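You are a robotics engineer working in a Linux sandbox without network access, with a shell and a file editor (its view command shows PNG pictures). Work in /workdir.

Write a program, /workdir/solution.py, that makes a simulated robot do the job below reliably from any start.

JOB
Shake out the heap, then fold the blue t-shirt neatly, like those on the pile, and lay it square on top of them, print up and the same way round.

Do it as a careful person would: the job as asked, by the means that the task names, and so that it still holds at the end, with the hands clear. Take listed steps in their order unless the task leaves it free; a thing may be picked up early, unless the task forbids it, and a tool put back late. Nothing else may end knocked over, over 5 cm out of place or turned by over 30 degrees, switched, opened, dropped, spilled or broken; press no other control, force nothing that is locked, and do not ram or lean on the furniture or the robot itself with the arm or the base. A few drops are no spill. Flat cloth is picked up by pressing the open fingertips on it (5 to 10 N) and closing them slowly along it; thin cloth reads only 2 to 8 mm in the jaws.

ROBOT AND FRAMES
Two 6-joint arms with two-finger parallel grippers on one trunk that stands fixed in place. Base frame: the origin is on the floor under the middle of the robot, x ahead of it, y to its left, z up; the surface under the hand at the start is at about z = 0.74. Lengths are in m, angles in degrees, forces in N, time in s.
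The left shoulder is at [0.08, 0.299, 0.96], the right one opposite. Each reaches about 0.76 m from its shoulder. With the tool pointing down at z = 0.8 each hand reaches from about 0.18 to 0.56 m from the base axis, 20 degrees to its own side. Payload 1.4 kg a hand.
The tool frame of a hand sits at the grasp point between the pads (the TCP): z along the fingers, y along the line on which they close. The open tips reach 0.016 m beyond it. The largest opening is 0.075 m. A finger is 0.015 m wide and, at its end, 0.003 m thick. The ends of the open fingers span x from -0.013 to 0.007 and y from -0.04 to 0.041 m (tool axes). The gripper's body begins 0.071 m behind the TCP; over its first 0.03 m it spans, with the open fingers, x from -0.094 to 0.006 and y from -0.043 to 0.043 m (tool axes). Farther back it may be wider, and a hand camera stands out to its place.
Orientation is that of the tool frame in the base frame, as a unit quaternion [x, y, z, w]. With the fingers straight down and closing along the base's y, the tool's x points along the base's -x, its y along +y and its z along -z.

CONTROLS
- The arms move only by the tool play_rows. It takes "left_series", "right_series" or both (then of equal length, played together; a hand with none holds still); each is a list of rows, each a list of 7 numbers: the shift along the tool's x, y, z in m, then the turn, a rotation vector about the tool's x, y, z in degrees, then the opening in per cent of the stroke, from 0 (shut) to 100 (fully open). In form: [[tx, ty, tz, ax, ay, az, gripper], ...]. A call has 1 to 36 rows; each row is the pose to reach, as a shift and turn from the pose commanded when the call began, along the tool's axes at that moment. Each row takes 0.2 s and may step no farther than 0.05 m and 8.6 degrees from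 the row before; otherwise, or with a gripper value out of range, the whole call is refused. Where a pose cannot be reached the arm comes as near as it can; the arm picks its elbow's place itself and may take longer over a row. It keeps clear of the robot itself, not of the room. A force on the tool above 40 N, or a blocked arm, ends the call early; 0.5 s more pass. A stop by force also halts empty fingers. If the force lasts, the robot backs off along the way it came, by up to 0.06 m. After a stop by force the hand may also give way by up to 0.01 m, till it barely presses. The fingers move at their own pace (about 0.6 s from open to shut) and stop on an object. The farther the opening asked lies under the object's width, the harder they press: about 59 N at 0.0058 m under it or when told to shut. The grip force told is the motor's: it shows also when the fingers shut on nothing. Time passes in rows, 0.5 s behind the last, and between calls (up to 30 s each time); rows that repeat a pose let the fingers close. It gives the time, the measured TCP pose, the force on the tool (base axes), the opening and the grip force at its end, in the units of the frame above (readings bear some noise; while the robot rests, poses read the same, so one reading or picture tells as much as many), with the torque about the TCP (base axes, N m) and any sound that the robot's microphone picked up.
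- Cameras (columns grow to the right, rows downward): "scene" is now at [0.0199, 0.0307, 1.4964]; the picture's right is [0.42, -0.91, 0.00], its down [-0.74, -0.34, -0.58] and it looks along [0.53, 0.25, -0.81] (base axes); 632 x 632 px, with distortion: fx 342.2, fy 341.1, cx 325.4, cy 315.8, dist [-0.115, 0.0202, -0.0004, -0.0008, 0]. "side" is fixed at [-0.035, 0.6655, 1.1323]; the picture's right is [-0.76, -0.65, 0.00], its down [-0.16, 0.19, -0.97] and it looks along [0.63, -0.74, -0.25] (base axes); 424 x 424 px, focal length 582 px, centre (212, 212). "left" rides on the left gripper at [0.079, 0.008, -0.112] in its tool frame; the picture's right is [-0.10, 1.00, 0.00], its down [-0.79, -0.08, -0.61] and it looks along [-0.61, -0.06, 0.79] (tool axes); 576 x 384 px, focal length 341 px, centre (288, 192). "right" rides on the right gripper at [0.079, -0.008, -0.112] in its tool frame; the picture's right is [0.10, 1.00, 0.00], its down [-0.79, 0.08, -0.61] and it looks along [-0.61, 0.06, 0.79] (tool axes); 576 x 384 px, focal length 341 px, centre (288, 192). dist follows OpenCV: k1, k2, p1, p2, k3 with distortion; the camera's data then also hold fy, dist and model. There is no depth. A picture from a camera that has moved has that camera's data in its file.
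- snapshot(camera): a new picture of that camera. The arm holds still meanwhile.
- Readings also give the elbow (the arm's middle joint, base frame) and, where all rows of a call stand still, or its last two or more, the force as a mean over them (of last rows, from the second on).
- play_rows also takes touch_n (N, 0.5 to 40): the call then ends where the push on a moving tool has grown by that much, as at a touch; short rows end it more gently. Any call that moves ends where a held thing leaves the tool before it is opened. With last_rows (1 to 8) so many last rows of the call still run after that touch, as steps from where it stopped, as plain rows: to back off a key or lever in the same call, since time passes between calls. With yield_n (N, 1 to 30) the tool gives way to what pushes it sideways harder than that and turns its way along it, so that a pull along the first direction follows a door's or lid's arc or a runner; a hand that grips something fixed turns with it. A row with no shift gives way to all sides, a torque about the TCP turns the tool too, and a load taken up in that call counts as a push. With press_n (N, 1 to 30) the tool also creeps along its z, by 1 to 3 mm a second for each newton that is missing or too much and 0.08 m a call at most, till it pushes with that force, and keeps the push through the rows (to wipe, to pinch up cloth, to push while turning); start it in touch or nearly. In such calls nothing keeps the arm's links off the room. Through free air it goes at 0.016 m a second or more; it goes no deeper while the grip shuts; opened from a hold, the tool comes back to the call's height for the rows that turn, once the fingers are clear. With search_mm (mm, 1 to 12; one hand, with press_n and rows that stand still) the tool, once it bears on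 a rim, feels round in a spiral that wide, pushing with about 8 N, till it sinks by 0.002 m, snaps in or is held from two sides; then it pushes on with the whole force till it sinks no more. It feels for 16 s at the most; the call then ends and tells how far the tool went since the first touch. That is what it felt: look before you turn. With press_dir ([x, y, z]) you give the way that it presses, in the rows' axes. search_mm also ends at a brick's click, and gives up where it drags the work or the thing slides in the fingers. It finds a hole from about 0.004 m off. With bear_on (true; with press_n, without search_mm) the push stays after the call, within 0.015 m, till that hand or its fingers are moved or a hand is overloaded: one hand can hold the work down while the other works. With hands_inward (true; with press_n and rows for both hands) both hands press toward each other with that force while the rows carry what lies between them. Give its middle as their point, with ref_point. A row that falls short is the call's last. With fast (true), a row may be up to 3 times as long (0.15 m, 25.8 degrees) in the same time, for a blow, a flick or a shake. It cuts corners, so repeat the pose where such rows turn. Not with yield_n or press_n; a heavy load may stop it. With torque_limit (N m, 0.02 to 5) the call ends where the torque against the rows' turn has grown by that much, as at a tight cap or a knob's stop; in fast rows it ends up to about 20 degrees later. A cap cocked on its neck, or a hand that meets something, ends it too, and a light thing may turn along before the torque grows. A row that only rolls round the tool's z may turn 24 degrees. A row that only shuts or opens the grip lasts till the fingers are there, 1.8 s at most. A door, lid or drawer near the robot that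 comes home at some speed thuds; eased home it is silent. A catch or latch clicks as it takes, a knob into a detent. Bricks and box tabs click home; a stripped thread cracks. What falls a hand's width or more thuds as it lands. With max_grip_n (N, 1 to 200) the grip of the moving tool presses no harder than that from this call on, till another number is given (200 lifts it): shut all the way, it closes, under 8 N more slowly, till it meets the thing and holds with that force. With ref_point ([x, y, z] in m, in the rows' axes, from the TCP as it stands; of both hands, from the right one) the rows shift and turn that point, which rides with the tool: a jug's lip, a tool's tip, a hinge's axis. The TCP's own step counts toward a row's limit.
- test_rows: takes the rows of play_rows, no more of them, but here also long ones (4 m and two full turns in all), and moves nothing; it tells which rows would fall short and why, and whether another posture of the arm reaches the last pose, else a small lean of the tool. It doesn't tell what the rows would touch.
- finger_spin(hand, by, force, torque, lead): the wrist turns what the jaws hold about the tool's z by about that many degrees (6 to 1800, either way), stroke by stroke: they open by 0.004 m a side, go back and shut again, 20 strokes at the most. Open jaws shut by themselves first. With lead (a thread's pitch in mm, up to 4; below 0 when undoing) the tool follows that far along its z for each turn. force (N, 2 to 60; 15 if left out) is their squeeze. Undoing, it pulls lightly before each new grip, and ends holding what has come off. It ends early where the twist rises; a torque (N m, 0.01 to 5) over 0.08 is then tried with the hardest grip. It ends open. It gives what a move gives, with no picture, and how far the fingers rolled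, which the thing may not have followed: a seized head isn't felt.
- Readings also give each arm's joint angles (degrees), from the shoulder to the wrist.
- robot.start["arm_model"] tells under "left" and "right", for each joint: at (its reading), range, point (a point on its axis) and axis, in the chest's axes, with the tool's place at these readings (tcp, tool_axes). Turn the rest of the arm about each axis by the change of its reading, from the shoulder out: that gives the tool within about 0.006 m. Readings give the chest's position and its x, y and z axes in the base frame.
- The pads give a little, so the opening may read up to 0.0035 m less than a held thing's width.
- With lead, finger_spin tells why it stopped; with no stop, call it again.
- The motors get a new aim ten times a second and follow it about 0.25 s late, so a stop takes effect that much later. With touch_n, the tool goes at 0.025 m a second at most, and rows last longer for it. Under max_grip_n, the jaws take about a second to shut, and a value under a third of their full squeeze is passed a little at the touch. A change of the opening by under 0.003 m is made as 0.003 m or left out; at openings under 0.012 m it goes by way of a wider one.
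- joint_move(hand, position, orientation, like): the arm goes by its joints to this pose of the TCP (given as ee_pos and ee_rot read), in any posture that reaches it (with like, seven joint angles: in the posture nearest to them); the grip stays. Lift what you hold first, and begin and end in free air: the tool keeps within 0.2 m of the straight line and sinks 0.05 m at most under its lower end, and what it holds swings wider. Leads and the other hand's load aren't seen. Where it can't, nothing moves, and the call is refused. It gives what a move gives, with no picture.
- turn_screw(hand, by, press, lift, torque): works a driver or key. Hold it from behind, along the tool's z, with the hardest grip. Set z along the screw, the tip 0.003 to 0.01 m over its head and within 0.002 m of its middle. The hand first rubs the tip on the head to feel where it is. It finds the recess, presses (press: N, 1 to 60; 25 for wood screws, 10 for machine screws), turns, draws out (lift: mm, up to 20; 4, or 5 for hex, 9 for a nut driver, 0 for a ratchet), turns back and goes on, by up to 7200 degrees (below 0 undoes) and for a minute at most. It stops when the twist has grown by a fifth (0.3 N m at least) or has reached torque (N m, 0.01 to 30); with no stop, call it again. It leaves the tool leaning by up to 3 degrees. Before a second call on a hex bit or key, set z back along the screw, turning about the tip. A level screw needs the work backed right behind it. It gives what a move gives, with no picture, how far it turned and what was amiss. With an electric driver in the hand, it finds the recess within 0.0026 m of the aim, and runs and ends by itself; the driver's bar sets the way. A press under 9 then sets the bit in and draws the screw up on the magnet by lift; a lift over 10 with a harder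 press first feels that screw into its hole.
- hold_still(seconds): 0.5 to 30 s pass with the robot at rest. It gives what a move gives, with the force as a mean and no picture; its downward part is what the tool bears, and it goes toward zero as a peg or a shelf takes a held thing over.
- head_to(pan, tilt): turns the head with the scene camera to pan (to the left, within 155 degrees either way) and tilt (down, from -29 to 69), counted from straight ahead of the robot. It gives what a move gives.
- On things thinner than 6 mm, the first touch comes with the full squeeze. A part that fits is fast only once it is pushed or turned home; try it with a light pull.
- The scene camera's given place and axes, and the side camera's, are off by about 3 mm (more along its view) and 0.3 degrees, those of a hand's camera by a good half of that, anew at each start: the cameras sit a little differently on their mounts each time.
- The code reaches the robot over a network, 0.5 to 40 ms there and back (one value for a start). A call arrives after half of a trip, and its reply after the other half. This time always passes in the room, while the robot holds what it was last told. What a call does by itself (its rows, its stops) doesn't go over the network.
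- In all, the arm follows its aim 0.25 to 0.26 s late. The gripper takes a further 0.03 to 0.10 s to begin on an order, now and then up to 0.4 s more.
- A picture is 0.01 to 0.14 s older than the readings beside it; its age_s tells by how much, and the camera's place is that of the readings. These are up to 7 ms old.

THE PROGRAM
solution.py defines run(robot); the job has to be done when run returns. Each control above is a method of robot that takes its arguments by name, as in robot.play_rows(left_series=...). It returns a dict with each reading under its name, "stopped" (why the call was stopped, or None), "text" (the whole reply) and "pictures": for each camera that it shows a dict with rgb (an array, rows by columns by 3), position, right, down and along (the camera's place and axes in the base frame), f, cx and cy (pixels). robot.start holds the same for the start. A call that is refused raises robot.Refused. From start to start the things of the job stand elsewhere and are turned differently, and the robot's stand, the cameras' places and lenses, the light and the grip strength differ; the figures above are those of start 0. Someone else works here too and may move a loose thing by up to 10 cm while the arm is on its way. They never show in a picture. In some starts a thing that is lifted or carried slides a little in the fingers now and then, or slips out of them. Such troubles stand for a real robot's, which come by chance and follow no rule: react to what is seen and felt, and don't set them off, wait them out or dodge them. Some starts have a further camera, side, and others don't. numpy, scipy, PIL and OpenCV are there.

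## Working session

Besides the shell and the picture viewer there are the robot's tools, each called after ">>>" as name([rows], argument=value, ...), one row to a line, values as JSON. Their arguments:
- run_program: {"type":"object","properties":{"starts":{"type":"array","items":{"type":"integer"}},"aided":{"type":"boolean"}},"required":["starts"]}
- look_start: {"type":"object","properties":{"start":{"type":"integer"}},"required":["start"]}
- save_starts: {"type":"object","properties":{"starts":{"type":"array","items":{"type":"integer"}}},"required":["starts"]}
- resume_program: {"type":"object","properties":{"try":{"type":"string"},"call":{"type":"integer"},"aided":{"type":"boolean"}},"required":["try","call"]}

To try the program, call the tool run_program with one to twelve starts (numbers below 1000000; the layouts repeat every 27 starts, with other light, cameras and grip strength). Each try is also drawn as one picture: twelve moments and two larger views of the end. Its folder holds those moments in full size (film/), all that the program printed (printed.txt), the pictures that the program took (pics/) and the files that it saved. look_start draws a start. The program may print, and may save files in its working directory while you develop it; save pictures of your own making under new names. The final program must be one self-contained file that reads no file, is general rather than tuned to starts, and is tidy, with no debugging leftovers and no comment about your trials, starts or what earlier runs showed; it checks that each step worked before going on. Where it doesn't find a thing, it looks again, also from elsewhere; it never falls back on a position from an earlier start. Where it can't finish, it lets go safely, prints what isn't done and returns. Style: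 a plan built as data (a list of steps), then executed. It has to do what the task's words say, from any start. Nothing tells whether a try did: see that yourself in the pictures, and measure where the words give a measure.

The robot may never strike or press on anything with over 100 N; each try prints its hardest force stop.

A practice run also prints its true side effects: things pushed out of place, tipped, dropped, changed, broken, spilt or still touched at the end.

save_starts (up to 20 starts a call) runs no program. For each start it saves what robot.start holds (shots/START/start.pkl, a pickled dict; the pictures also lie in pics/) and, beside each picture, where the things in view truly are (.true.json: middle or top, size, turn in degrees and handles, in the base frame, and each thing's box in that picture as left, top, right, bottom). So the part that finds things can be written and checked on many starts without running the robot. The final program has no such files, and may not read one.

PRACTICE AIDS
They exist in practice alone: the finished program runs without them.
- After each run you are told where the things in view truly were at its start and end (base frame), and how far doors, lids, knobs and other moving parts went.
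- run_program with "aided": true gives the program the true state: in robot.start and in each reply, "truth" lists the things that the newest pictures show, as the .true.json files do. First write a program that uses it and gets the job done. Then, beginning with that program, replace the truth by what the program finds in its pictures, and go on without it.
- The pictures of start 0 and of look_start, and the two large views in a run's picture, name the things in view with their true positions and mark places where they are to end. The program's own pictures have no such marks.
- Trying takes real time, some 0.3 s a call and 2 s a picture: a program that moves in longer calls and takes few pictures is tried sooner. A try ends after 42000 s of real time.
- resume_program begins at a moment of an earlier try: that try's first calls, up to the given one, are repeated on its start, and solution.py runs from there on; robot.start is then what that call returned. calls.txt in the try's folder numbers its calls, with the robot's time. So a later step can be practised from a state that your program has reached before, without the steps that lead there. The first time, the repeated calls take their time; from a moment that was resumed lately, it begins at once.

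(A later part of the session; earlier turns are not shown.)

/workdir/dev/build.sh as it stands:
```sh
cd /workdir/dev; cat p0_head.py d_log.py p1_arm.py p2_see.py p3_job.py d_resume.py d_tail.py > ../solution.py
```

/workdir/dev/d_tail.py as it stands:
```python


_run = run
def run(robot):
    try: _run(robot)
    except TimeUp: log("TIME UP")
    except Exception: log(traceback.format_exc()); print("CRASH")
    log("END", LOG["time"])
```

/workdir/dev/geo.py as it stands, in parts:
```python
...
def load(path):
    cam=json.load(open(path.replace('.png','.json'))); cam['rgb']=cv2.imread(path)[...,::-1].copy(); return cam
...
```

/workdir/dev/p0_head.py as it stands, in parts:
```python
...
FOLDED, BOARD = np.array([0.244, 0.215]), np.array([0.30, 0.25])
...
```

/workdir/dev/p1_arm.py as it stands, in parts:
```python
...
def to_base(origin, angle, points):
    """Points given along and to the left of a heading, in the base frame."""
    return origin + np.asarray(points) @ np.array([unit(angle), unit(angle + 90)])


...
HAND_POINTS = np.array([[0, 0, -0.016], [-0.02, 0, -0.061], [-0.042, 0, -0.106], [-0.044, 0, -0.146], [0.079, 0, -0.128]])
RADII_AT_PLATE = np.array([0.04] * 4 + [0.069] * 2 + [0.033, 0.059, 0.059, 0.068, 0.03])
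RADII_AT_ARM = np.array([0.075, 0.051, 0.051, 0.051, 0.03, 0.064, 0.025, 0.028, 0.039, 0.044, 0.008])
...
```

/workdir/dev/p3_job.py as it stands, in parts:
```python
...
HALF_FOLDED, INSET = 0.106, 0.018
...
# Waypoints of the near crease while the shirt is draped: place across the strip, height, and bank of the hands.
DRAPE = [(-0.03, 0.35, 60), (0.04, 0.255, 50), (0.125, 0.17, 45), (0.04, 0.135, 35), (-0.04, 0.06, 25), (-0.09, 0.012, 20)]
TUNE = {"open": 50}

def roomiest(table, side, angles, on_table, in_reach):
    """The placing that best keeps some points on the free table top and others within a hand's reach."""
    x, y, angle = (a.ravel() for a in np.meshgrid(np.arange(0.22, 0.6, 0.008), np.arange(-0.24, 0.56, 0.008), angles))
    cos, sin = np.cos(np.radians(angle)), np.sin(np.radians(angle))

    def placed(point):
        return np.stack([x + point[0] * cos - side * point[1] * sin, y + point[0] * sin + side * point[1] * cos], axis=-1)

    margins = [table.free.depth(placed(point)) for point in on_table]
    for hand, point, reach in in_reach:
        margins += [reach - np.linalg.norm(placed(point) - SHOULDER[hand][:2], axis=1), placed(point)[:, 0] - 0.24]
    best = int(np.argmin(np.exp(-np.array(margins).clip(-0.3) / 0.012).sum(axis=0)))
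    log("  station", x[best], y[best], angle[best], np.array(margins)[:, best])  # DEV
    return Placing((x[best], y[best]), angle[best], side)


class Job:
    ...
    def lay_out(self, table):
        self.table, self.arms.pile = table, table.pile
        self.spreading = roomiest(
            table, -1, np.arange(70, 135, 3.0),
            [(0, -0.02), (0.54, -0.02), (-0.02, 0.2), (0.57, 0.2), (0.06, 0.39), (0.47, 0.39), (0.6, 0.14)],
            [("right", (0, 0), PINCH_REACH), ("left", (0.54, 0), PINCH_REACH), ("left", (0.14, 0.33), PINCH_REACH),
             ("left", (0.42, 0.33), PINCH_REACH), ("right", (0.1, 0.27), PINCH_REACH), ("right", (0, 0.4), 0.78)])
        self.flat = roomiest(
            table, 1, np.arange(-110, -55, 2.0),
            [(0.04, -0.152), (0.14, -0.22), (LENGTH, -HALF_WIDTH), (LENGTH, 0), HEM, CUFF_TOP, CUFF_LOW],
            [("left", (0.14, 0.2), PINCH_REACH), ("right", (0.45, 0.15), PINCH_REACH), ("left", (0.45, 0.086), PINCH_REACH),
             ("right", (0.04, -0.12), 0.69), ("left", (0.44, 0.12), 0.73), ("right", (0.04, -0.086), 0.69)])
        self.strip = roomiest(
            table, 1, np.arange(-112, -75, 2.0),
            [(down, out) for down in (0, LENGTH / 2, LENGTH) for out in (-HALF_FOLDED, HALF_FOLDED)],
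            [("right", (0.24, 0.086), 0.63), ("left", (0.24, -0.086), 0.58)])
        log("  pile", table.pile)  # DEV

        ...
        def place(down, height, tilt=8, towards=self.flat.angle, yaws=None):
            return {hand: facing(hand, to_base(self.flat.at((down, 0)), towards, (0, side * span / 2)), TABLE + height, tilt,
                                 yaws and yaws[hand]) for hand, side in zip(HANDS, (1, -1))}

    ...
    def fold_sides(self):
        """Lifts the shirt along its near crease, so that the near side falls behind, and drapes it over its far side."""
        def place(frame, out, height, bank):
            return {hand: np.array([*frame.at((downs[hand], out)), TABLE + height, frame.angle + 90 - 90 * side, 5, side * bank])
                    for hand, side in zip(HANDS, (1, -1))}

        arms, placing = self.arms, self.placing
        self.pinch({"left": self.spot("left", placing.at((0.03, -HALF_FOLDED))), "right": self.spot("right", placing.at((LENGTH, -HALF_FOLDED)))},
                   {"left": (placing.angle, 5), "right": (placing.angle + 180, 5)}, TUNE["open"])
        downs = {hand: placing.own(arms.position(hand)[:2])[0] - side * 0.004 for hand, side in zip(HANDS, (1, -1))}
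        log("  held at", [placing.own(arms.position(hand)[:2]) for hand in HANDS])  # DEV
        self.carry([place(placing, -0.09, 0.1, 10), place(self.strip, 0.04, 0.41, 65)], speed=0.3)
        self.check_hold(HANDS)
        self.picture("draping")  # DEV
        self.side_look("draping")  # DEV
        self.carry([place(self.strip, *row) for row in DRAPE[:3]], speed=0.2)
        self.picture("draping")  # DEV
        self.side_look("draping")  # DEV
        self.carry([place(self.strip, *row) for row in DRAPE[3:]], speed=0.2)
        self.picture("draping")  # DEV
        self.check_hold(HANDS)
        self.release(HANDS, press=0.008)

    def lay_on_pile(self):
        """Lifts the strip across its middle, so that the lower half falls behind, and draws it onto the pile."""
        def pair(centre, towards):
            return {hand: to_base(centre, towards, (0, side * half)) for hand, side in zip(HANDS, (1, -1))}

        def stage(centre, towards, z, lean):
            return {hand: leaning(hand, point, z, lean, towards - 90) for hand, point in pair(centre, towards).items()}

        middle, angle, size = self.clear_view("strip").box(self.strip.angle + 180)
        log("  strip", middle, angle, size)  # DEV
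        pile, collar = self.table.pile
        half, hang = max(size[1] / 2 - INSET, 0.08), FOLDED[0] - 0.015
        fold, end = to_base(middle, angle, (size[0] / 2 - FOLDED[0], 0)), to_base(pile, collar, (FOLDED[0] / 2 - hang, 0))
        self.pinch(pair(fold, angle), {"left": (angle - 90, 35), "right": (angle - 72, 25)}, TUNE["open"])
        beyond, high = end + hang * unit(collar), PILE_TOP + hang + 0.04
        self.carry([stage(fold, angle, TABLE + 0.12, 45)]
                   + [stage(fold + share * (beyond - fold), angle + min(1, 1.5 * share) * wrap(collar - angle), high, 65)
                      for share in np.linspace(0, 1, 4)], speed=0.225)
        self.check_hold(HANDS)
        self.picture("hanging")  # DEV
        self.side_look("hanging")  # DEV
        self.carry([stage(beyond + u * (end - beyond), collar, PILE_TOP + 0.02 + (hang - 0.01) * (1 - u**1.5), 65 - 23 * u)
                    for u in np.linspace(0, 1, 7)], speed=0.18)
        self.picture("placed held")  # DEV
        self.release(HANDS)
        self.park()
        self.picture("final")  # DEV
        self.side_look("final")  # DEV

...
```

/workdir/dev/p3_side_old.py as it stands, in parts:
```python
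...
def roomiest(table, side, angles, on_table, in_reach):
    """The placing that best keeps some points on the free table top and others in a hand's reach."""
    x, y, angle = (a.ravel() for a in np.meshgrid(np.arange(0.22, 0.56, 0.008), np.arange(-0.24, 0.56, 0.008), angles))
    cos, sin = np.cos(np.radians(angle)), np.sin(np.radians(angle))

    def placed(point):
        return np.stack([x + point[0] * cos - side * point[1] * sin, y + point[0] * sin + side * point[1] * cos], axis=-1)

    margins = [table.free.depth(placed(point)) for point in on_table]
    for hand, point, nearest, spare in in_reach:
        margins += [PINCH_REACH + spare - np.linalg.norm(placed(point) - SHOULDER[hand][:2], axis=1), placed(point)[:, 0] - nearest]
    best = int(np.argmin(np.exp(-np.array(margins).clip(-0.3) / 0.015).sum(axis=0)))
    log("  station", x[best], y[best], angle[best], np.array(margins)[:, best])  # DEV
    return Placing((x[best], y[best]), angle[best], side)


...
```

View /workdir/runs/016_start0/film.png

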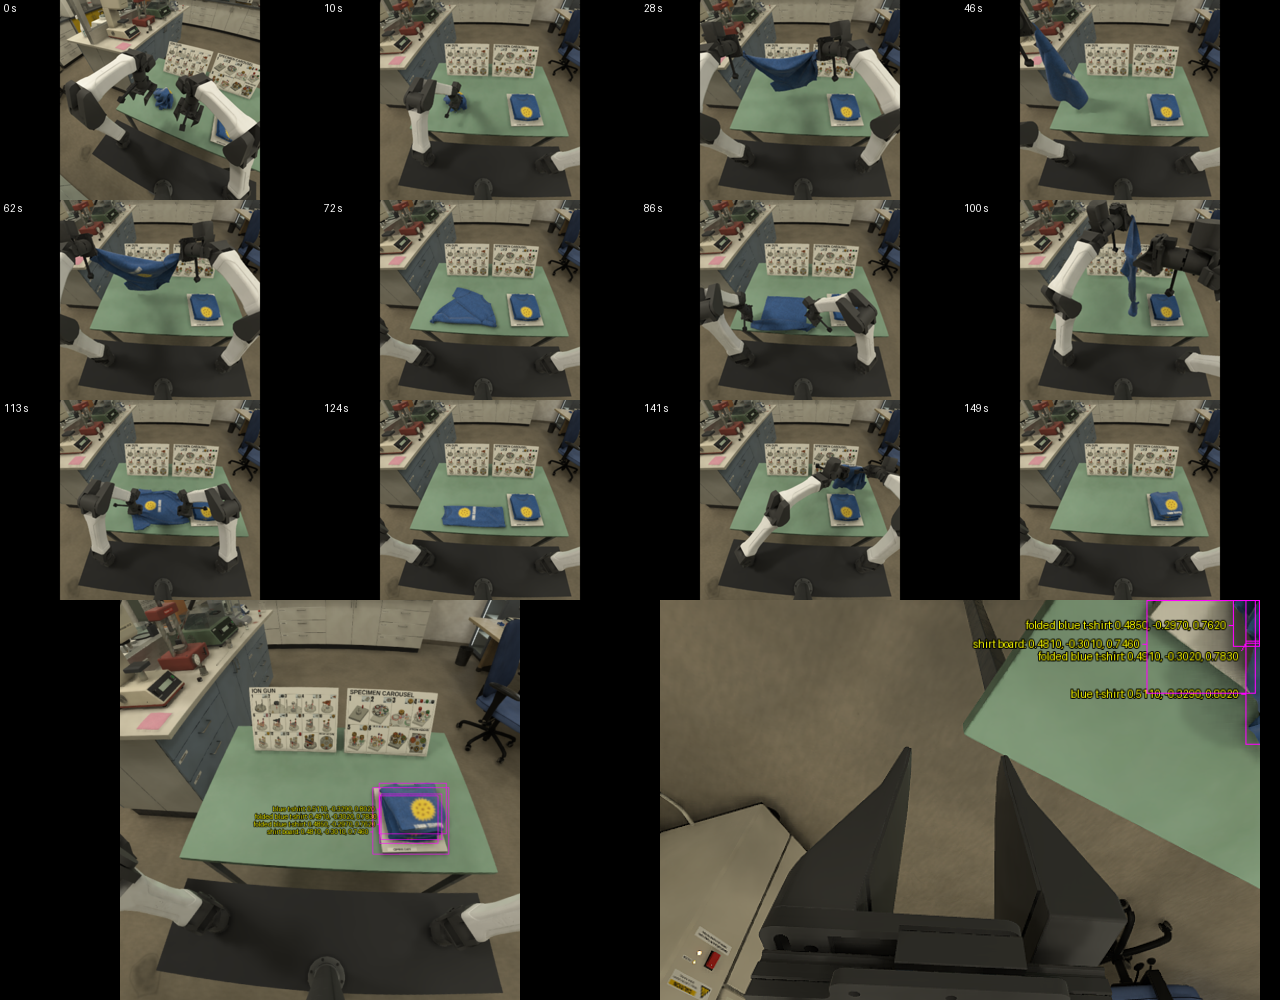

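```bash
cd /workdir && cut -c1-260 runs/016_start0/log.txt | tail -75
```

```text
      r [0.549 0.01  0.718] y32 t23 b0 err=[12 15 35] F=[-4 -2  6] w=2.0
  #55 t=98.2 real=1029 rows=14
      l [ 0.634 -0.012  1.28 ] y-37 t95 b0 err=[  1  10 -16] F=[-9  4 -7] w=3.1
      r [ 0.334 -0.012  1.28 ] y63 t83 b0 err=[  9  -5 -19] F=[2 2 4] w=1.8
  #56 t=100.1 real=1052 rows=5
      l [ 0.634 -0.012  1.28 ] y-37 t95 b0 err=[-8  5 36] F=[-9  4 -5] w=3.1
      r [ 0.334 -0.012  1.28 ] y63 t83 b0 err=[ 1  1 11] F=[-3 -1 -3] w=1.8
  #57 t=103.2 real=1092 rows=12 gap=0.036
      l [ 0.61  -0.106  0.752] y-45 t47 b0 err=[ 4 -3 13] F=[-14  11   2] w=3.1
      r [ 0.334 -0.124  0.752] y-58 t8 b0 err=[ 5 -4  7] F=[0 0 2] w=1.8
  #58 t=104.8 real=1113 rows=4
      l [ 0.587 -0.083  0.808] y-45 t47 b0 err=[ -5   2 -18] F=[10 -6 -1] w=37.2
      r [ 0.331 -0.119  0.822] y-58 t8 b0 err=[10  1 -6] F=[ 1 -1 -1] w=37.8
  #59 t=106.9 real=1126 rows=8
      l [0.17  0.55  0.965] y60 t5 b0 err=[ 8 11  0] F=[-3  1 -3] w=37.2
      r [ 0.17  -0.55   0.965] y-60 t5 b0 err=[ 3 -3 -3] F=[-1  2 -1] w=37.8
  #60 LOOK flat {'centre': [0.493, 0.086, 0.746], 'top_z': 0.77, 'own_corners': [[0.335, -0.164, 0.742], [0.559, -0.077, 0.763], [0.652, 0.252, 0.763], [0.28, 0.211, 0.742]], 'lies_open': 0.82, 'neck': [0.51, 0.296, 0.742]}
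  flat misfit 0.0075 area 0.151 [0.493 0.303] -89.05 True
STEP fold its sides under t 106.9
  grips {'left': array([0.396, 0.26 ]), 'right': array([ 0.396, -0.154])} {'left': array([  0.392,   0.26 ,   0.728, -89.05 ,   5.   ,   0.   ]), 'right': array([ 0.392, -0.156,  0.728, 90.95 ,  5.   ,  0.   ])} 0.035
  #61 t=109.8 real=1130 rows=9
      l [0.392 0.26  0.85 ] y-89 t5 b0 err=[-7  7  3] F=[-5  0 -1] w=37.2
      r [ 0.392 -0.156  0.85 ] y91 t5 b0 err=[-6 -4  2] F=[-5 -1 -1] w=37.8
  #62 t=112.7 real=1158 rows=7
      l [0.392 0.26  0.728] y-89 t5 b0 err=[ 7  2 11] F=[-1  1  6] w=3.3
      r [ 0.392 -0.156  0.728] y91 t5 b0 err=[ 8  3 15] F=[0 1 7] w=3.1
  held at [array([ 0.039, -0.095]), array([ 0.454, -0.101])]
  #63 t=115.0 real=1191 rows=8
      l [0.452 0.301 1.15 ] y-90 t5 b65 err=[ -1  -8 -22] F=[ 0 -2 -3] w=3.3
      r [ 0.452 -0.122  1.15 ] y90 t5 b-65 err=[  0   3 -19] F=[ 1 -1 -2] w=2.9
  #64 LOOK draping {'centre': [0.459, 0.124, 0.991], 'top_z': 1.141, 'own_corners': [[0.455, -0.136, 1.075], [0.491, -0.114, 0.852], [0.501, 0.26, 0.771], [0.435, 0.256, 0.986]], 'lies_open': 0.18, 'neck': [0.455, 0.332, 1.041]}
  #65 LOOK draping {'centre': [0.46, 0.124, 0.992], 'top_z': 1.141, 'own_corners': [[0.455, -0.136, 1.076], [0.496, -0.114, 0.853], [0.499, 0.261, 0.771], [0.438, 0.256, 0.986]], 'lies_open': 0.19, 'neck': [0.456, 0.332, 1.041]}
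  #66 t=117.4 real=1226 rows=9
      l [0.537 0.301 0.91 ] y-90 t5 b45 err=[-12  -1  -9] F=[-6 -1 -2] w=3.3
      r [ 0.537 -0.122  0.91 ] y90 t5 b-45 err=[-10  -5  -3] F=[-5 -2 -2] w=2.9
  #67 LOOK draping {'centre': [0.493, 0.121, 0.8], 'top_z': 0.916, 'own_corners': [[0.524, -0.14, 0.852], [0.408, -0.122, 0.742], [0.452, 0.253, 0.743], [0.499, 0.249, 0.762]], 'lies_open': 0.39, 'neck': [0.523, 0.336, 0.813]}
  #68 LOOK draping {'centre': [0.492, 0.121, 0.8], 'top_z': 0.916, 'own_corners': [[0.523, -0.14, 0.853], [0.408, -0.122, 0.742], [0.452, 0.253, 0.743], [0.499, 0.25, 0.762]], 'lies_open': 0.39, 'neck': [0.523, 0.336, 0.813]}
  #69 t=119.7 real=1263 rows=8
      l [0.322 0.301 0.752] y-90 t5 b20 err=[1 3 4] F=[0 1 3] w=3.3
      r [ 0.322 -0.122  0.752] y90 t5 b-20 err=[ 3 -2  6] F=[1 0 2] w=2.9
  #70 LOOK draping {'centre': [0.395, 0.119, 0.75], 'top_z': 0.774, 'own_corners': [[0.365, -0.141, 0.742], [0.388, -0.126, 0.742], [0.427, 0.249, 0.742], [0.451, 0.245, 0.752]], 'lies_open': 0.44, 'neck': [0.418, 0.335, 0.743]}
  #71 t=121.5 real=1288 rows=4
      l [0.307 0.305 0.819] y-90 t5 b20 err=[ 1  0 -2] F=[ 0  2 -4] w=37.2
      r [ 0.307 -0.126  0.819] y90 t5 b-20 err=[ 0 -7 -6] F=[ 0 -3 -2] w=37.8
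STEP fold it in half and lay it on the pile t 121.5
  #72 t=124.0 real=1290 rows=10
      l [0.17  0.55  0.965] y60 t5 b0 err=[-2  4 -1] F=[-2 -4 -3] w=37.2
      r [ 0.17  -0.55   0.965] y-60 t5 b0 err=[ 0 -3 -3] F=[-3  2 -3] w=37.8
  #73 LOOK strip {'centre': [0.396, 0.12, 0.749], 'top_z': 0.767, 'own_corners': [[0.369, -0.135, 0.742], [0.388, -0.126, 0.742], [0.427, 0.249, 0.742], [0.452, 0.245, 0.752]], 'lies_open': 0.44, 'neck': [0.418, 0.335, 0.744]}
  strip [0.399 0.1  ] 90.5 [0.478 0.177]
  grips {'left': array([0.319, 0.094]), 'right': array([0.479, 0.096])} {'left': array([  0.316,   0.097,   0.728, -11.5  ,  23.   ,   0.   ]), 'right': array([ 0.472,  0.089,  0.719, 24.5  , 22.   ,  0.   ])} 0.035
  #74 t=126.4 real=1292 rows=8 gap=0.036
      l [0.316 0.097 0.85 ] y-12 t26 b0 err=[-13   6  -3] F=[-2  3 -1] w=37.2
      r [0.472 0.089 0.85 ] y24 t25 b0 err=[12 13 12] F=[-3 -2 -1] w=37.8
  #75 t=133.4 real=1398 rows=7 gap=0.033
      l [0.316 0.097 0.728] y-12 t23 b0 err=[10 -6 13] F=[-2 -1  8] w=3.5
      r [0.472 0.089 0.719] y24 t22 b0 err=[ 8 11 35] F=[-4 -4  8] w=3.7
  #76 t=141.0 real=1493 rows=35 gap=0.038
      l [ 0.607 -0.22   1.062] y-92 t48 b73 err=[2 8 4] F=[-8  8 -3] w=1.8
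      r [ 0.619 -0.38   1.062] y-86 t11 b64 err=[-4  9  3] F=[-7  2 -4] w=3.3
  #77 LOOK hanging {'centre': [0.637, -0.309, 0.937], 'top_z': 1.073, 'own_corners': [[0.636, -0.213, 0.845], [0.656, -0.349, 0.822], [0.66, -0.451, 0.804], [0.635, -0.28, 0.885]], 'lies_open': 0.14, 'neck': [0.652, -0.261, 0.822]}
  #78 LOOK hanging {'centre': [0.636, -0.309, 0.936], 'top_z': 1.073, 'own_corners': [[0.633, -0.214, 0.844], [0.653, -0.351, 0.821], [0.663, -0.453, 0.805], [0.634, -0.281, 0.884]], 'lies_open': 0.14, 'neck': [0.652, -0.261, 0.821]}
  #79 t=144.2 real=1538 rows=13 gap=0.043
      l [ 0.379 -0.237  0.813] y-86 t37 b22 err=[6 6 9] F=[ 2 -2  2] w=1.8
      r [ 0.391 -0.397  0.813] y-86 t14 b40 err=[2 1 5] F=[1 1 3] w=3.3
  #80 LOOK placed held {'centre': [0.51, -0.328, 0.802], 'top_z': 0.835, 'own_corners': [[0.57, -0.223, 0.8], [0.611, -0.371, 0.787], [0.633, -0.441, 0.743], [0.551, -0.298, 0.813]], 'lies_open': 0.32, 'neck': [0.623, -0.309, 0.771]}
  #81 t=146.0 real=1561 rows=4 gap=0.043
      l [ 0.364 -0.211  0.871] y-86 t37 b22 err=[ 6 -5 -5] F=[ 5 -8  1] w=37.8
      r [ 0.362 -0.388  0.871] y-86 t14 b40 err=[11 -4  8] F=[0 3 0] w=37.4
  #82 t=148.8 real=1562 rows=11
      l [0.17  0.55  0.965] y60 t5 b0 err=[ 1  2 -4] F=[-1  0 -2] w=37.8
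      r [ 0.17  -0.55   0.965] y-60 t5 b0 err=[ 8  2 -1] F=[-1  5 -3] w=37.4
  #83 LOOK final {'centre': [0.511, -0.329, 0.802], 'top_z': 0.831, 'own_corners': [[0.571, -0.223, 0.799], [0.611, -0.371, 0.786], [0.633, -0.441, 0.743], [0.553, -0.298, 0.811]], 'lies_open': 0.32, 'neck': [0.623, -0.309, 0.769]}
  #84 LOOK final {'centre': [0.511, -0.329, 0.802], 'top_z': 0.831, 'own_corners': [[0.571, -0.223, 0.799], [0.611, -0.371, 0.786], [0.633, -0.441, 0.743], [0.553, -0.298, 0.811]], 'lies_open': 0.32, 'neck': [0.623, -0.309, 0.769]}
END 148.8
```

```bash
cd /workdir && for s in 3 5 10 11 6 7 9; do echo == $s; grep -A14 "^  strip" runs/016_start$s/log.txt | cut -c1-230 | head -14; done; which gcc cc g++ clang; python3 -c "import numba" 
```

```text
== 3
  strip [0.392 0.121] 89.5 [0.48  0.176]
  grips {'left': array([0.312, 0.118]), 'right': array([0.472, 0.116])} {'left': array([  0.309,   0.12 ,   0.728, -24.5  ,  23.   ,   0.   ]), 'right': array([ 0.465,  0.109,  0.718, 23.5  , 22.   ,  0.   ])} 0.035
  #85 t=167.9 real=1738 rows=8 gap=0.039
      l [0.309 0.12  0.85 ] y-24 t26 b0 err=[-8  6 -3] F=[-4  5  0] w=37.2
      r [0.465 0.109 0.85 ] y30 t25 b0 err=[6 1 3] F=[-10 -10  -2] w=37.2
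  #86 t=171.0 real=1764 rows=7 gap=0.034
      l [0.309 0.12  0.728] y-24 t23 b0 err=[ -7 -11  16] F=[-6  1 20] w=0.0
      r [0.465 0.109 0.718] y24 t22 b0 err=[12 12 33] F=[-5 -4  6] w=2.9
  MISS ['left']
  grips {'left': array([0.324, 0.117])} {'left': array([  0.321,   0.119,   0.728, -18.5  ,  29.   ,   0.   ])} 0.039
  #87 t=173.4 real=1794 rows=9 STOP=stopped in row 9 (left hand): the force on the tool passed its limit at 42 N (the readings are from after the stop); the commanded pose is now the measured one gap=0.034
      l [0.321 0.119 0.75 ] y-18 t29 b0 err=[-7  1 -4] F=[-1  2  6] w=40.9
      TEXT ['stops so far: 1, the hardest at 42 N', 'stopped in row 9 (left hand): the force on the tool passed its limit at 42 N (the readings are from after the stop); the commanded pose is now the measured one']
TROUBLE stopped in row 9 (left hand): the force on the tool passed its limit at 42 N (the readings are from after the stop); the commanded pose is now the measured one
== 5
  strip [0.37  0.118] 88.0 [0.485 0.182]
  grips {'left': array([0.29 , 0.119]), 'right': array([0.45 , 0.113])} {'left': array([  0.287,   0.121,   0.728, -44.   ,  26.   ,   0.   ]), 'right': array([ 0.443,  0.106,  0.719, 22.   , 22.   ,  0.   ])} 0.041
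  #64 t=131.0 real=1359 rows=10 gap=0.040
      l [0.287 0.121 0.85 ] y-44 t26 b0 err=[-8 10 -4] F=[-3  4  0] w=37.2
      r [0.443 0.106 0.85 ] y22 t22 b0 err=[1 3 9] F=[-10 -12  -2] w=37.8
  #65 t=133.1 real=1381 rows=7 STOP=stopped in row 7 (left hand): the force on the tool passed its limit at 54 N (the readings are from after the stop); the commanded pose is now the measured one gap=0.040
      l [0.287 0.121 0.75 ] y-44 t26 b0 err=[14 -5 -4] F=[ 0 -1 -2] w=22.9
      r [0.443 0.106 0.75 ] y22 t22 b0 err=[ 9 11  1] F=[0 2 3] w=5.3
      TEXT ['stops so far: 1, the hardest at 54 N', 'stopped in row 7 (left hand): the force on the tool passed its limit at 54 N (the readings are from after the stop); the commanded pose is now the measured one']
TROUBLE stopped in row 7 (left hand): the force on the tool passed its limit at 54 N (the readings are from after the stop); the commanded pose is now the measured one
  #66 t=136.2 real=1399 rows=11 gap=0.035
      l [0.17  0.55  0.965] y60 t5 b0 err=[ 5  0 10] F=[-3 -6 -4] w=38.1
      r [ 0.17  -0.55   0.965] y-60 t5 b0 err=[-9  1  1] F=[-2  5 -4] w=37.2
      TEXT ['stops so far: 1, the hardest at 54 N']
== 10
  strip [0.38  0.109] 89.5 [0.484 0.189]
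  grips {'left': array([0.3  , 0.108]), 'right': array([0.46 , 0.107])} {'left': array([  0.297,   0.111,   0.728, -36.5  ,  26.   ,   0.   ]), 'right': array([ 0.453,  0.1  ,  0.719, 23.5  , 22.   ,  0.   ])} 0.042
  #102 t=188.0 real=1845 rows=9 gap=0.043
      l [0.297 0.111 0.85 ] y-36 t29 b0 err=[-13  14  -6] F=[-4  3 -2] w=37.8
      r [0.453 0.1   0.85 ] y24 t25 b0 err=[6 6 8] F=[-8 -8 -2] w=37.8
  #103 t=189.5 real=1850 rows=7 STOP=stopped in row 5 (left hand): the force on the tool passed its limit at 58 N (the readings are from after the stop) (hand on the robot's body); the commanded pose is now the measured one gap=0.
      l [0.297 0.111 0.75 ] y-36 t26 b0 err=[-17   4  19] F=[ 4 -3  0] w=37.8
      r [0.453 0.1   0.75 ] y24 t22 b0 err=[-3 -1  4] F=[-3 -3  0] w=37.8
      TEXT ['stops so far: 1, the hardest at 58 N', "stopped in row 5 (left hand): the force on the tool passed its limit at 58 N (the readings are from after the stop) (hand on the robot's body); the commanded pose is now the mea
TROUBLE stopped in row 5 (left hand): the force on the tool passed its limit at 58 N (the readings are from after the stop) (hand on the robot's body); the commanded pose is now the measured one
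  #104 t=192.2 real=1858 rows=10 gap=0.036
      l [0.17  0.55  0.965] y60 t5 b0 err=[-5  5 -4] F=[-1 -2 -2] w=37.8
      r [ 0.17  -0.55   0.965] y-60 t5 b0 err=[-1 -3 18] F=[-2 -1 -2] w=37.8
      TEXT ['stops so far: 1, the hardest at 58 N']
== 11
  strip [0.369 0.129] 92.5 [0.468 0.181]
  grips {'left': array([0.29 , 0.116]), 'right': array([0.45 , 0.123])} {'left': array([  0.287,   0.118,   0.728, -51.5  ,  32.   ,   0.   ]), 'right': array([ 0.443,  0.115,  0.719, 20.5  , 25.   ,  0.   ])} 0.041
  #71 t=128.1 real=1365 rows=10 gap=0.039
      l [0.287 0.118 0.85 ] y-52 t32 b0 err=[-6 13 -5] F=[-2  3  0] w=37.6
      r [0.443 0.115 0.85 ] y20 t25 b0 err=[7 5 7] F=[-8 -8 -3] w=37.2
  #72 t=129.6 real=1374 rows=7 STOP=stopped in row 5 (left hand): the force on the tool passed its limit at 66 N (the readings are from after the stop); the commanded pose is now the measured one gap=0.039
      l [0.287 0.118 0.75 ] y-52 t32 b0 err=[-10  12  -1] F=[0 2 4] w=37.6
      r [0.443 0.115 0.75 ] y20 t25 b0 err=[-2 -3  4] F=[ 2  2 -3] w=37.2
      TEXT ['stops so far: 1, the hardest at 66 N', 'stopped in row 5 (left hand): the force on the tool passed its limit at 66 N (the readings are from after the stop); the commanded pose is now the measured one']
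TROUBLE stopped in row 5 (left hand): the force on the tool passed its limit at 66 N (the readings are from after the stop); the commanded pose is now the measured one
  #73 t=132.4 real=1391 rows=11 gap=0.037
      l [0.17  0.55  0.965] y60 t5 b0 err=[ 4  5 -3] F=[-2 -2 -2] w=37.6
      r [ 0.17  -0.55   0.965] y-60 t5 b0 err=[ 5 -3 14] F=[-3  0 -2] w=37.2
      TEXT ['stops so far: 1, the hardest at 66 N']
== 6
  strip [0.388 0.094] 89.5 [0.479 0.189]
  grips {'left': array([0.308, 0.09 ]), 'right': array([0.468, 0.089])} {'left': array([  0.305,   0.093,   0.728, -30.5  ,  26.   ,   0.   ]), 'right': array([ 0.461,  0.082,  0.719, 23.5  , 25.   ,  0.   ])} 0.036
  #90 t=161.0 real=1586 rows=9 gap=0.035
      l [0.305 0.093 0.85 ] y-30 t26 b0 err=[-15  18  -5] F=[-3  2 -1] w=37.6
      r [0.461 0.082 0.85 ] y24 t25 b0 err=[8 7 7] F=[-4 -2 -1] w=37.3
  #91 t=164.3 real=1620 rows=7 gap=0.035
      l [0.305 0.093 0.728] y-30 t26 b0 err=[13 -6 10] F=[0 0 6] w=2.0
      r [0.461 0.082 0.719] y24 t25 b0 err=[11 13 33] F=[-7 -5  6] w=3.3
  #92 t=172.2 real=1709 rows=36 gap=0.039
      l [ 0.525 -0.139  1.062] y-109 t22 b63 err=[ -7  11 -14] F=[-6  8 -4] w=1.7
      r [ 0.474 -0.29   1.062] y-109 t-12 b64 err=[4 6 3] F=[4 0 2] w=3.0
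  #93 t=174.3 real=1730 rows=8
      l [ 0.573 -0.282  1.062] y-79 t75 b80 err=[-7  1  1] F=[-10   9  -2] w=1.7
      r [ 0.529 -0.443  1.062] y-109 t-2 b65 err=[ -7   5 -10] F=[-6  3 -2] w=3.0
== 7
  strip [0.395 0.126] 92.0 [0.475 0.177]
  grips {'left': array([0.315, 0.117]), 'right': array([0.475, 0.123])} {'left': array([  0.312,   0.119,   0.728, -22.   ,  23.   ,   0.   ]), 'right': array([ 0.467,  0.115,  0.718, 32.   , 22.   ,  0.   ])} 0.036
  #63 t=119.2 real=1347 rows=9 gap=0.041
      l [0.312 0.119 0.85 ] y-22 t29 b0 err=[-15  14  -5] F=[-2  4 -2] w=38.0
      r [0.467 0.115 0.85 ] y32 t28 b0 err=[11 10  9] F=[-2 -3 -2] w=37.2
  #64 t=122.1 real=1382 rows=7 gap=0.036
      l [0.312 0.119 0.728] y-22 t23 b0 err=[-11   4  10] F=[-7  6 18] w=0.0
      r [0.467 0.115 0.718] y32 t22 b0 err=[ 9 13 32] F=[5 6 7] w=2.8
  MISS ['left']
  grips {'left': array([0.327, 0.118])} {'left': array([ 0.324,  0.12 ,  0.728, -4.   , 26.   ,  0.   ])} 0.034
  #65 t=125.7 real=1438 rows=9 gap=0.033
      l [0.324 0.12  0.723] y-4 t26 b0 err=[18 -1 16] F=[-2  3 11] w=2.3
  #66 t=133.4 real=1523 rows=36 gap=0.038
      l [ 0.583 -0.17   1.062] y-79 t47 b58 err=[1 6 9] F=[-7  8 -4] w=1.8
== 9
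  strip [0.39  0.125] 85.5 [0.478 0.181]
  grips {'left': array([0.31 , 0.126]), 'right': array([0.469, 0.114])} {'left': array([  0.306,   0.129,   0.728, -28.5  ,  23.   ,   0.   ]), 'right': array([ 0.462,  0.106,  0.718, 19.5  , 22.   ,  0.   ])} 0.035
  #113 t=222.3 real=2012 rows=9 gap=0.037
      l [0.306 0.129 0.85 ] y-28 t26 b0 err=[-16  13  -6] F=[-3  2  0] w=37.8
      r [0.462 0.106 0.85 ] y20 t25 b0 err=[12  6  9] F=[-4 -4 -1] w=37.8
  #114 t=225.2 real=2032 rows=7 gap=0.034
      l [0.306 0.129 0.728] y-28 t23 b0 err=[20 -7 17] F=[-3  3 15] w=1.5
      r [0.462 0.106 0.718] y20 t22 b0 err=[ 9 15 40] F=[-10 -11   9] w=3.0
  #115 t=233.0 real=2095 rows=36 gap=0.037
      l [ 0.529 -0.191  1.062] y-98 t34 b64 err=[-1  4  3] F=[-6  8 -3] w=1.5
      r [ 0.507 -0.349  1.062] y-98 t-2 b65 err=[ -6   7 -10] F=[-5  2 -3] w=2.4
  #116 t=233.9 real=2101 rows=1 gap=0.057
      l [ 0.541 -0.226  1.062] y-98 t35 b65 err=[2 3 2] F=[-7  9 -4] w=1.5
      r [ 0.519 -0.385  1.062] y-98 t2 b65 err=[ -6   8 -11] F=[-6  2 -2] w=2.4which: no gcc in (/usr/local/sbin:/usr/local/bin:/usr/sbin:/usr/bin:/sbin:/bin)
which: no cc in (/usr/local/sbin:/usr/local/bin:/usr/sbin:/usr/bin:/sbin:/bin)
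which: no g++ in (/usr/local/sbin:/usr/local/bin:/usr/sbin:/usr/bin:/sbin:/bin)
which: no clang in (/usr/local/sbin:/usr/local/bin:/usr/sbin:/usr/bin:/sbin:/bin)
Traceback (most recent call last):
  File "<string>", line 1, in <module>
    import numba
ModuleNotFoundError: No module named 'numba'
```

```bash
cd /workdir && for s in 0 3 5 6 7 9 10 11; do echo == $s; grep -E "LOOK (flat|draping|strip)|held at|station|^  pile" runs/016_start$s/log.txt | sed -e "s/'centre.*top_z'://" -e "s/'own_corners'://" -e "s/'lies_open'://" | awk '!/station/ || ++n==3' | awk '{k=$3; if (k=="draping" && (++d==2||d==4) && side) next; print}' | cut -c1-200 | tail -9; done | head -90
```

```text
== 0
  pile (array([ 0.492, -0.309]), 4.29290543210668)
  #60 LOOK flat { 0.77,  [[0.335, -0.164, 0.742], [0.559, -0.077, 0.763], [0.652, 0.252, 0.763], [0.28, 0.211, 0.742]],  0.82, 'neck': [0.51, 0.296, 0.742]}
  held at [array([ 0.039, -0.095]), array([ 0.454, -0.101])]
  #64 LOOK draping { 1.141,  [[0.455, -0.136, 1.075], [0.491, -0.114, 0.852], [0.501, 0.26, 0.771], [0.435, 0.256, 0.986]],  0.18, 'neck': [0.455, 0.332, 1.041]}
  #65 LOOK draping { 1.141,  [[0.455, -0.136, 1.076], [0.496, -0.114, 0.853], [0.499, 0.261, 0.771], [0.438, 0.256, 0.986]],  0.19, 'neck': [0.456, 0.332, 1.041]}
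  #67 LOOK draping { 0.916,  [[0.524, -0.14, 0.852], [0.408, -0.122, 0.742], [0.452, 0.253, 0.743], [0.499, 0.249, 0.762]],  0.39, 'neck': [0.523, 0.336, 0.813]}
  #68 LOOK draping { 0.916,  [[0.523, -0.14, 0.853], [0.408, -0.122, 0.742], [0.452, 0.253, 0.743], [0.499, 0.25, 0.762]],  0.39, 'neck': [0.523, 0.336, 0.813]}
  #70 LOOK draping { 0.774,  [[0.365, -0.141, 0.742], [0.388, -0.126, 0.742], [0.427, 0.249, 0.742], [0.451, 0.245, 0.752]],  0.44, 'neck': [0.418, 0.335, 0.743]}
  #73 LOOK strip { 0.767,  [[0.369, -0.135, 0.742], [0.388, -0.126, 0.742], [0.427, 0.249, 0.742], [0.452, 0.245, 0.752]],  0.44, 'neck': [0.418, 0.335, 0.744]}
== 3
  pile (array([ 0.483, -0.275]), 10.775638059711499)
  #71 LOOK flat { 0.766,  [[0.369, -0.142, 0.748], [0.628, -0.092, 0.747], [0.649, 0.278, 0.741], [0.273, 0.207, 0.748]],  0.87, 'neck': [0.47, 0.332, 0.742]}
  held at [array([ 0.036, -0.093]), array([ 0.454, -0.098])]
  #75 LOOK draping { 1.128,  [[0.427, -0.093, 1.069], [0.458, -0.095, 0.856], [0.437, 0.272, 0.746], [0.428, 0.286, 0.994]],  0.15, 'neck': [0.462, 0.364, 1.01]}
  #76 LOOK draping { 1.129,  [[0.427, -0.095, 1.071], [0.463, -0.097, 0.858], [0.443, 0.269, 0.746], [0.431, 0.284, 0.994]],  0.15, 'neck': [0.461, 0.364, 1.011]}
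  #78 LOOK draping { 0.913,  [[0.498, -0.109, 0.857], [0.406, -0.12, 0.742], [0.472, 0.248, 0.741], [0.503, 0.268, 0.775]],  0.39, 'neck': [0.511, 0.359, 0.786]}
  #79 LOOK draping { 0.913,  [[0.498, -0.108, 0.857], [0.406, -0.119, 0.742], [0.472, 0.248, 0.741], [0.503, 0.268, 0.775]],  0.39, 'neck': [0.509, 0.359, 0.786]}
  #81 LOOK draping { 0.77,  [[0.354, -0.104, 0.742], [0.388, -0.12, 0.742], [0.444, 0.256, 0.741], [0.426, 0.279, 0.758]],  0.43, 'neck': [0.429, 0.363, 0.748]}
  #84 LOOK strip { 0.768,  [[0.354, -0.103, 0.742], [0.388, -0.12, 0.742], [0.444, 0.256, 0.741], [0.427, 0.278, 0.757]],  0.44, 'neck': [0.43, 0.363, 0.748]}
== 5
  pile (array([ 0.397, -0.288]), -0.13379037725410203)
  #50 LOOK flat { 0.763,  [[0.354, -0.146, 0.748], [0.657, -0.055, 0.742], [0.693, 0.288, 0.748], [0.209, 0.176, 0.741]],  0.93, 'neck': [0.427, 0.341, 0.742]}
  held at [array([ 0.043, -0.096]), array([ 0.466, -0.102])]
  #54 LOOK draping { 1.131,  [[0.41, -0.115, 1.091], [0.436, -0.09, 0.851], [0.409, 0.277, 0.767], [0.403, 0.273, 0.976]],  0.15, 'neck': [0.426, 0.36, 1.038]}
  #55 LOOK draping { 1.132,  [[0.411, -0.116, 1.092], [0.444, -0.091, 0.853], [0.419, 0.277, 0.768], [0.404, 0.272, 0.977]],  0.15, 'neck': [0.426, 0.359, 1.039]}
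  #57 LOOK draping { 0.912,  [[0.486, -0.13, 0.87], [0.381, -0.114, 0.742], [0.401, 0.271, 0.743], [0.473, 0.251, 0.757]],  0.38, 'neck': [0.495, 0.354, 0.809]}
  #58 LOOK draping { 0.913,  [[0.486, -0.129, 0.87], [0.381, -0.114, 0.742], [0.401, 0.271, 0.743], [0.471, 0.252, 0.756]],  0.38, 'neck': [0.493, 0.354, 0.81]}
  #60 LOOK draping { 0.77,  [[0.304, -0.125, 0.744], [0.346, -0.113, 0.742], [0.38, 0.271, 0.743], [0.432, 0.256, 0.745]],  0.45, 'neck': [0.394, 0.352, 0.743]}
  #63 LOOK strip { 0.768,  [[0.308, -0.123, 0.742], [0.347, -0.113, 0.742], [0.381, 0.27, 0.742], [0.433, 0.255, 0.745]],  0.45, 'neck': [0.395, 0.352, 0.743]}
== 6
  pile (array([ 0.439, -0.328]), -18.68057839577377)
  #76 LOOK flat { 0.772,  [[0.3, -0.146, 0.763], [0.608, -0.154, 0.752], [0.637, 0.217, 0.751], [0.228, 0.182, 0.748]],  0.88, 'neck': [0.477, 0.295, 0.743]}
  held at [array([ 0.039, -0.103]), array([ 0.454, -0.102])]
  #80 LOOK draping { 1.154,  [[0.41, -0.135, 1.073], [0.45, -0.128, 0.886], [0.458, 0.239, 0.804], [0.429, 0.244, 0.996]],  0.17, 'neck': [0.45, 0.322, 1.068]}
  #81 LOOK draping { 1.155,  [[0.411, -0.135, 1.074], [0.452, -0.129, 0.887], [0.46, 0.238, 0.805], [0.429, 0.243, 0.997]],  0.17, 'neck': [0.451, 0.322, 1.069]}
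  #83 LOOK draping { 0.925,  [[0.483, -0.152, 0.846], [0.446, -0.138, 0.742], [0.401, 0.216, 0.743], [0.505, 0.22, 0.768]],  0.33, 'neck': [0.529, 0.313, 0.833]}
  #84 LOOK draping { 0.925,  [[0.483, -0.151, 0.846], [0.446, -0.138, 0.742], [0.402, 0.216, 0.743], [0.504, 0.22, 0.768]],  0.33, 'neck': [0.528, 0.313, 0.833]}
  #86 LOOK draping { 0.776,  [[0.346, -0.139, 0.742], [0.416, -0.131, 0.742], [0.375, 0.22, 0.743], [0.431, 0.232, 0.748]],  0.47, 'neck': [0.404, 0.326, 0.742]}
  #89 LOOK strip { 0.771,  [[0.346, -0.138, 0.742], [0.415, -0.131, 0.742], [0.375, 0.22, 0.743], [0.431, 0.232, 0.748]],  0.47, 'neck': [0.405, 0.326, 0.744]}
== 7
  pile (array([ 0.479, -0.273]), 11.44643062638956)
  #49 LOOK flat { 0.779,  [[0.347, -0.146, 0.745], [0.588, -0.077, 0.779], [0.64, 0.259, 0.741], [0.256, 0.195, 0.731]],  0.88, 'neck': [0.484, 0.327, 0.742]}
  held at [array([ 0.04 , -0.098]), array([ 0.459, -0.103])]
  #53 LOOK draping { 1.139,  [[0.446, -0.109, 1.074], [0.487, -0.09, 0.844], [0.471, 0.286, 0.775], [0.417, 0.28, 0.986]],  0.17, 'neck': [0.454, 0.362, 1.048]}
  #54 LOOK draping { 1.139,  [[0.446, -0.109, 1.074], [0.487, -0.09, 0.844], [0.475, 0.286, 0.776], [0.417, 0.279, 0.986]],  0.18, 'neck': [0.455, 0.362, 1.048]}
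  #56 LOOK draping { 0.919,  [[0.516, -0.114, 0.858], [0.408, -0.1, 0.742], [0.418, 0.279, 0.741], [0.494, 0.27, 0.767]],  0.38, 'neck': [0.514, 0.364, 0.824]}
  #57 LOOK draping { 0.919,  [[0.516, -0.114, 0.857], [0.408, -0.1, 0.742], [0.418, 0.279, 0.741], [0.494, 0.27, 0.767]],  0.38, 'neck': [0.514, 0.364, 0.824]}
  #59 LOOK draping { 0.77,  [[0.35, -0.117, 0.742], [0.378, -0.109, 0.742], [0.395, 0.276, 0.742], [0.423, 0.278, 0.753]],  0.46, 'neck': [0.398, 0.361, 0.742]}
  #62 LOOK strip { 0.771,  [[0.352, -0.115, 0.742], [0.378, -0.109, 0.742], [0.395, 0.276, 0.742], [0.424, 0.278, 0.752]],  0.46, 'neck': [0.4, 0.362, 0.744]}
== 9
  #91 LOOK flat { 0.78,  [[0.358, -0.124, 0.742], [0.65, -0.064, 0.742], [0.608, 0.319, 0.742], [0.233, 0.192, 0.745]],  0.82, 'neck': [0.399, 0.279, 0.748]}
  #99 LOOK flat { 0.778,  [[0.379, -0.147, 0.742], [0.646, -0.063, 0.754], [0.664, 0.299, 0.743], [0.306, 0.185, 0.741]],  0.86, 'neck': [0.444, 0.33, 0.742]}
  held at [array([ 0.042, -0.094]), array([ 0.45 , -0.102])]
  #103 LOOK draping { 1.127,  [[0.426, -0.087, 1.078], [0.445, -0.096, 0.844], [0.492, 0.28, 0.76], [0.427, 0.282, 0.967]],  0.17, 'neck': [0.446, 0.356, 1.029]}
  #104 LOOK draping { 1.127,  [[0.426, -0.087, 1.079], [0.446, -0.096, 0.845], [0.499, 0.279, 0.761], [0.423, 0.283, 0.967]],  0.18, 'neck': [0.448, 0.356, 1.03]}
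  #106 LOOK draping { 0.906,  [[0.492, -0.115, 0.855], [0.378, -0.109, 0.742], [0.452, 0.269, 0.741], [0.481, 0.26, 0.751]],  0.4, 'neck': [0.51, 0.35, 0.807]}
  #107 LOOK draping { 0.906,  [[0.492, -0.113, 0.855], [0.378, -0.109, 0.742], [0.452, 0.27, 0.741], [0.48, 0.26, 0.751]],  0.4, 'neck': [0.51, 0.35, 0.808]}
  #109 LOOK draping { 0.768,  [[0.306, -0.104, 0.751], [0.358, -0.108, 0.742], [0.429, 0.273, 0.741], [0.452, 0.267, 0.747]],  0.43, 'neck': [0.418, 0.359, 0.746]}
  #112 LOOK strip { 0.766,  [[0.315, -0.106, 0.75], [0.359, -0.108, 0.742], [0.429, 0.273, 0.741], [0.452, 0.267, 0.747]],  0.43, 'neck': [0.419, 0.358, 0.746]}
== 10
  pile (array([ 0.403, -0.297]), -2.694030585777048)
  #88 LOOK flat { 0.775,  [[0.342, -0.148, 0.752], [0.664, -0.096, 0.758], [0.616, 0.314, 0.743], [0.27, 0.227, 0.741]],  0.86, 'neck': [0.431, 0.309, 0.747]}
  held at [array([ 0.057, -0.099]), array([ 0.454, -0.1  ])]
  #92 LOOK draping { 1.149,  [[0.402, -0.113, 1.077], [0.452, -0.123, 0.869], [0.441, 0.253, 0.756], [0.402, 0.289, 1.016]],  0.17, 'neck': [0.431, 0.34, 1.026]}
  #93 LOOK draping { 1.149,  [[0.403, -0.113, 1.077], [0.451, -0.125, 0.869], [0.451, 0.251, 0.757], [0.403, 0.288, 1.016]],  0.17, 'neck': [0.431, 0.339, 1.026]}
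  #95 LOOK draping { 0.919,  [[0.474, -0.128, 0.851], [0.41, -0.137, 0.742], [0.43, 0.238, 0.741], [0.473, 0.269, 0.786]],  0.41, 'neck': [0.496, 0.332, 0.794]}
  #96 LOOK draping { 0.92,  [[0.475, -0.128, 0.852], [0.41, -0.137, 0.742], [0.43, 0.238, 0.741], [0.468, 0.269, 0.788]],  0.41, 'neck': [0.495, 0.332, 0.795]}
  #98 LOOK draping { 0.775,  [[0.33, -0.113, 0.742], [0.402, -0.136, 0.742], [0.42, 0.243, 0.741], [0.393, 0.291, 0.746]],  0.45, 'neck': [0.425, 0.342, 0.745]}
  #101 LOOK strip { 0.774,  [[0.333, -0.112, 0.742], [0.402, -0.136, 0.742], [0.42, 0.243, 0.741], [0.394, 0.291, 0.747]],  0.45, 'neck': [0.426, 0.342, 0.744]}
== 11
  pile (array([ 0.441, -0.287]), 8.006652645648556)
  #57 LOOK flat { 0.771,  [[0.373, -0.15, 0.753], [0.617, -0.065, 0.742], [0.585, 0.291, 0.766], [0.276, 0.207, 0.741]],  0.81, 'neck': [0.444, 0.324, 0.742]}
  held at [array([ 0.039, -0.096]), array([ 0.456, -0.109])]
  #61 LOOK draping { 1.13,  [[0.403, -0.106, 1.102], [0.398, -0.081, 0.843], [0.457, 0.269, 0.749], [0.407, 0.266, 0.953]],  0.18, 'neck': [0.45, 0.352, 1.022]}
  #62 LOOK draping { 1.132,  [[0.403, -0.107, 1.103], [0.405, -0.083, 0.844], [0.461, 0.27, 0.751], [0.407, 0.266, 0.955]],  0.18, 'neck': [0.451, 0.351, 1.024]}
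  #64 LOOK draping { 0.913,  [[0.48, -0.12, 0.879], [0.367, -0.104, 0.754], [0.442, 0.266, 0.741], [0.448, 0.246, 0.754]],  0.41, 'neck': [0.498, 0.346, 0.8]}
  #65 LOOK draping { 0.914,  [[0.48, -0.12, 0.88], [0.367, -0.104, 0.754], [0.441, 0.266, 0.741], [0.448, 0.246, 0.754]],  0.41, 'neck': [0.498, 0.346, 0.801]}
  #67 LOOK draping { 0.778,  [[0.302, -0.118, 0.742], [0.346, -0.103, 0.741], [0.403, 0.271, 0.741], [0.403, 0.251, 0.752]],  0.39, 'neck': [0.381, 0.35, 0.743]}
  #70 LOOK strip { 0.775,  [[0.304, -0.114, 0.742], [0.346, -0.101, 0.742], [0.404, 0.27, 0.741], [0.405, 0.249, 0.752]],  0.4, 'neck': [0.394, 0.351, 0.744]}
```

```bash
cd /workdir && python3 - <<'E'
import re
p='dev/p3_job.py'; s=open(p).read()
s=s.replace('DRAPE = [(-0.03, 0.35, 60), (0.04, 0.255, 50), (0.125, 0.17, 45), (0.04, 0.135, 35), (-0.04, 0.06, 25), (-0.09, 0.012, 20)]',
 'DRAPE = [(-0.09, 0.425, 55), (0.01, 0.35, 55), (0.12, 0.27, 55), (0.225, 0.17, 55), (0.13, 0.17, 42), (0.04, 0.135, 35), (-0.04, 0.06, 25), (-0.095, 0.012, 20)]')
s=s.replace('def roomiest(table, side, angles, on_table, in_reach):','def roomiest(table, side, angles, on_table, in_reach, nearest=0.24):')
s=s.replace('placed(point)[:, 0] - 0.24]','placed(point)[:, 0] - nearest]')
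s=s.replace('''for out in (-HALF_FOLDED, HALF_FOLDED)],
            [("right", (0.24, 0.086), 0.63), ("left", (0.24, -0.086), 0.58)])''','''for out in (-HALF_FOLDED, 0.02, 0.15)],
            [("right", (0.24, 0.08), 0.63), ("left", (0.24, -0.08), 0.58)], nearest=0.345)''')
s=s.replace('''place(self.strip, 0.04, 0.41, 65)], speed=0.3)''','''place(self.strip, *DRAPE[0])], speed=0.3)''')
s=s.replace('for row in DRAPE[:3]]','for row in DRAPE[1:4]]').replace('for row in DRAPE[3:]]','for row in DRAPE[4:]]')
s=s.replace('''        half, hang = max(size[1] / 2 - INSET, 0.08), FOLDED[0] - 0.015
        fold, end = to_base(middle, angle, (size[0] / 2 - FOLDED[0], 0)), to_base(pile, collar, (FOLDED[0] / 2 - hang, 0))''',
'''        half, hang = 0.08, FOLDED[0] - 0.01
        fold, end = to_base(middle, angle, (size[0] / 2 - FOLDED[0] - 0.004, 0)), to_base(pile, collar, (-FOLDED[0] / 2 - 0.003, 0))''')
open(p,'w').write(s)
p='dev/p1_arm.py'; s=open(p).read()
s=s.replace('[0.033, 0.059, 0.059, 0.068, 0.03])','[0.033, 0.059, 0.059, 0.068, 0.058])')
open(p,'w').write(s)
E
sh dev/build.sh; python3 - <<'E'
import json,glob
for s in range(27):
    t=json.load(open(f'/workdir/shots/{s}/pics/000_scene.true.json'))
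    t=t if isinstance(t,list) else t.get('things',t)
    if s==0: print(json.dumps(t)[:1800])
E
```

```text
[{"name": "blue t-shirt", "centre": [0.52, 0.261, 0.775], "corners": [[0.454, 0.163, 0.75], [0.605, 0.222, 0.75], [0.588, 0.369, 0.744], [0.42, 0.29, 0.746]], "top_z": 0.868, "own_corners": [[0.525, 0.341, 0.742], [0.543, 0.266, 0.741], [0.422, 0.244, 0.741], [0.593, 0.322, 0.743]], "lies_open": 0.17, "neck": [0.467, 0.17, 0.741], "box": [294, 276, 359, 347]}, {"name": "folded blue t-shirt", "centre": [0.491, -0.302, 0.783], "size": [0.215, 0.244, 0.021], "yaw": -86.0, "tilt": 0, "foot_top_z": [0.773, 0.793], "box": [500, 381, 548, 447]}, {"name": "folded blue t-shirt", "centre": [0.485, -0.297, 0.762], "size": [0.215, 0.244, 0.021], "yaw": -89.0, "tilt": 0, "foot_top_z": [0.752, 0.773], "box": [491, 374, 547, 452]}]
```

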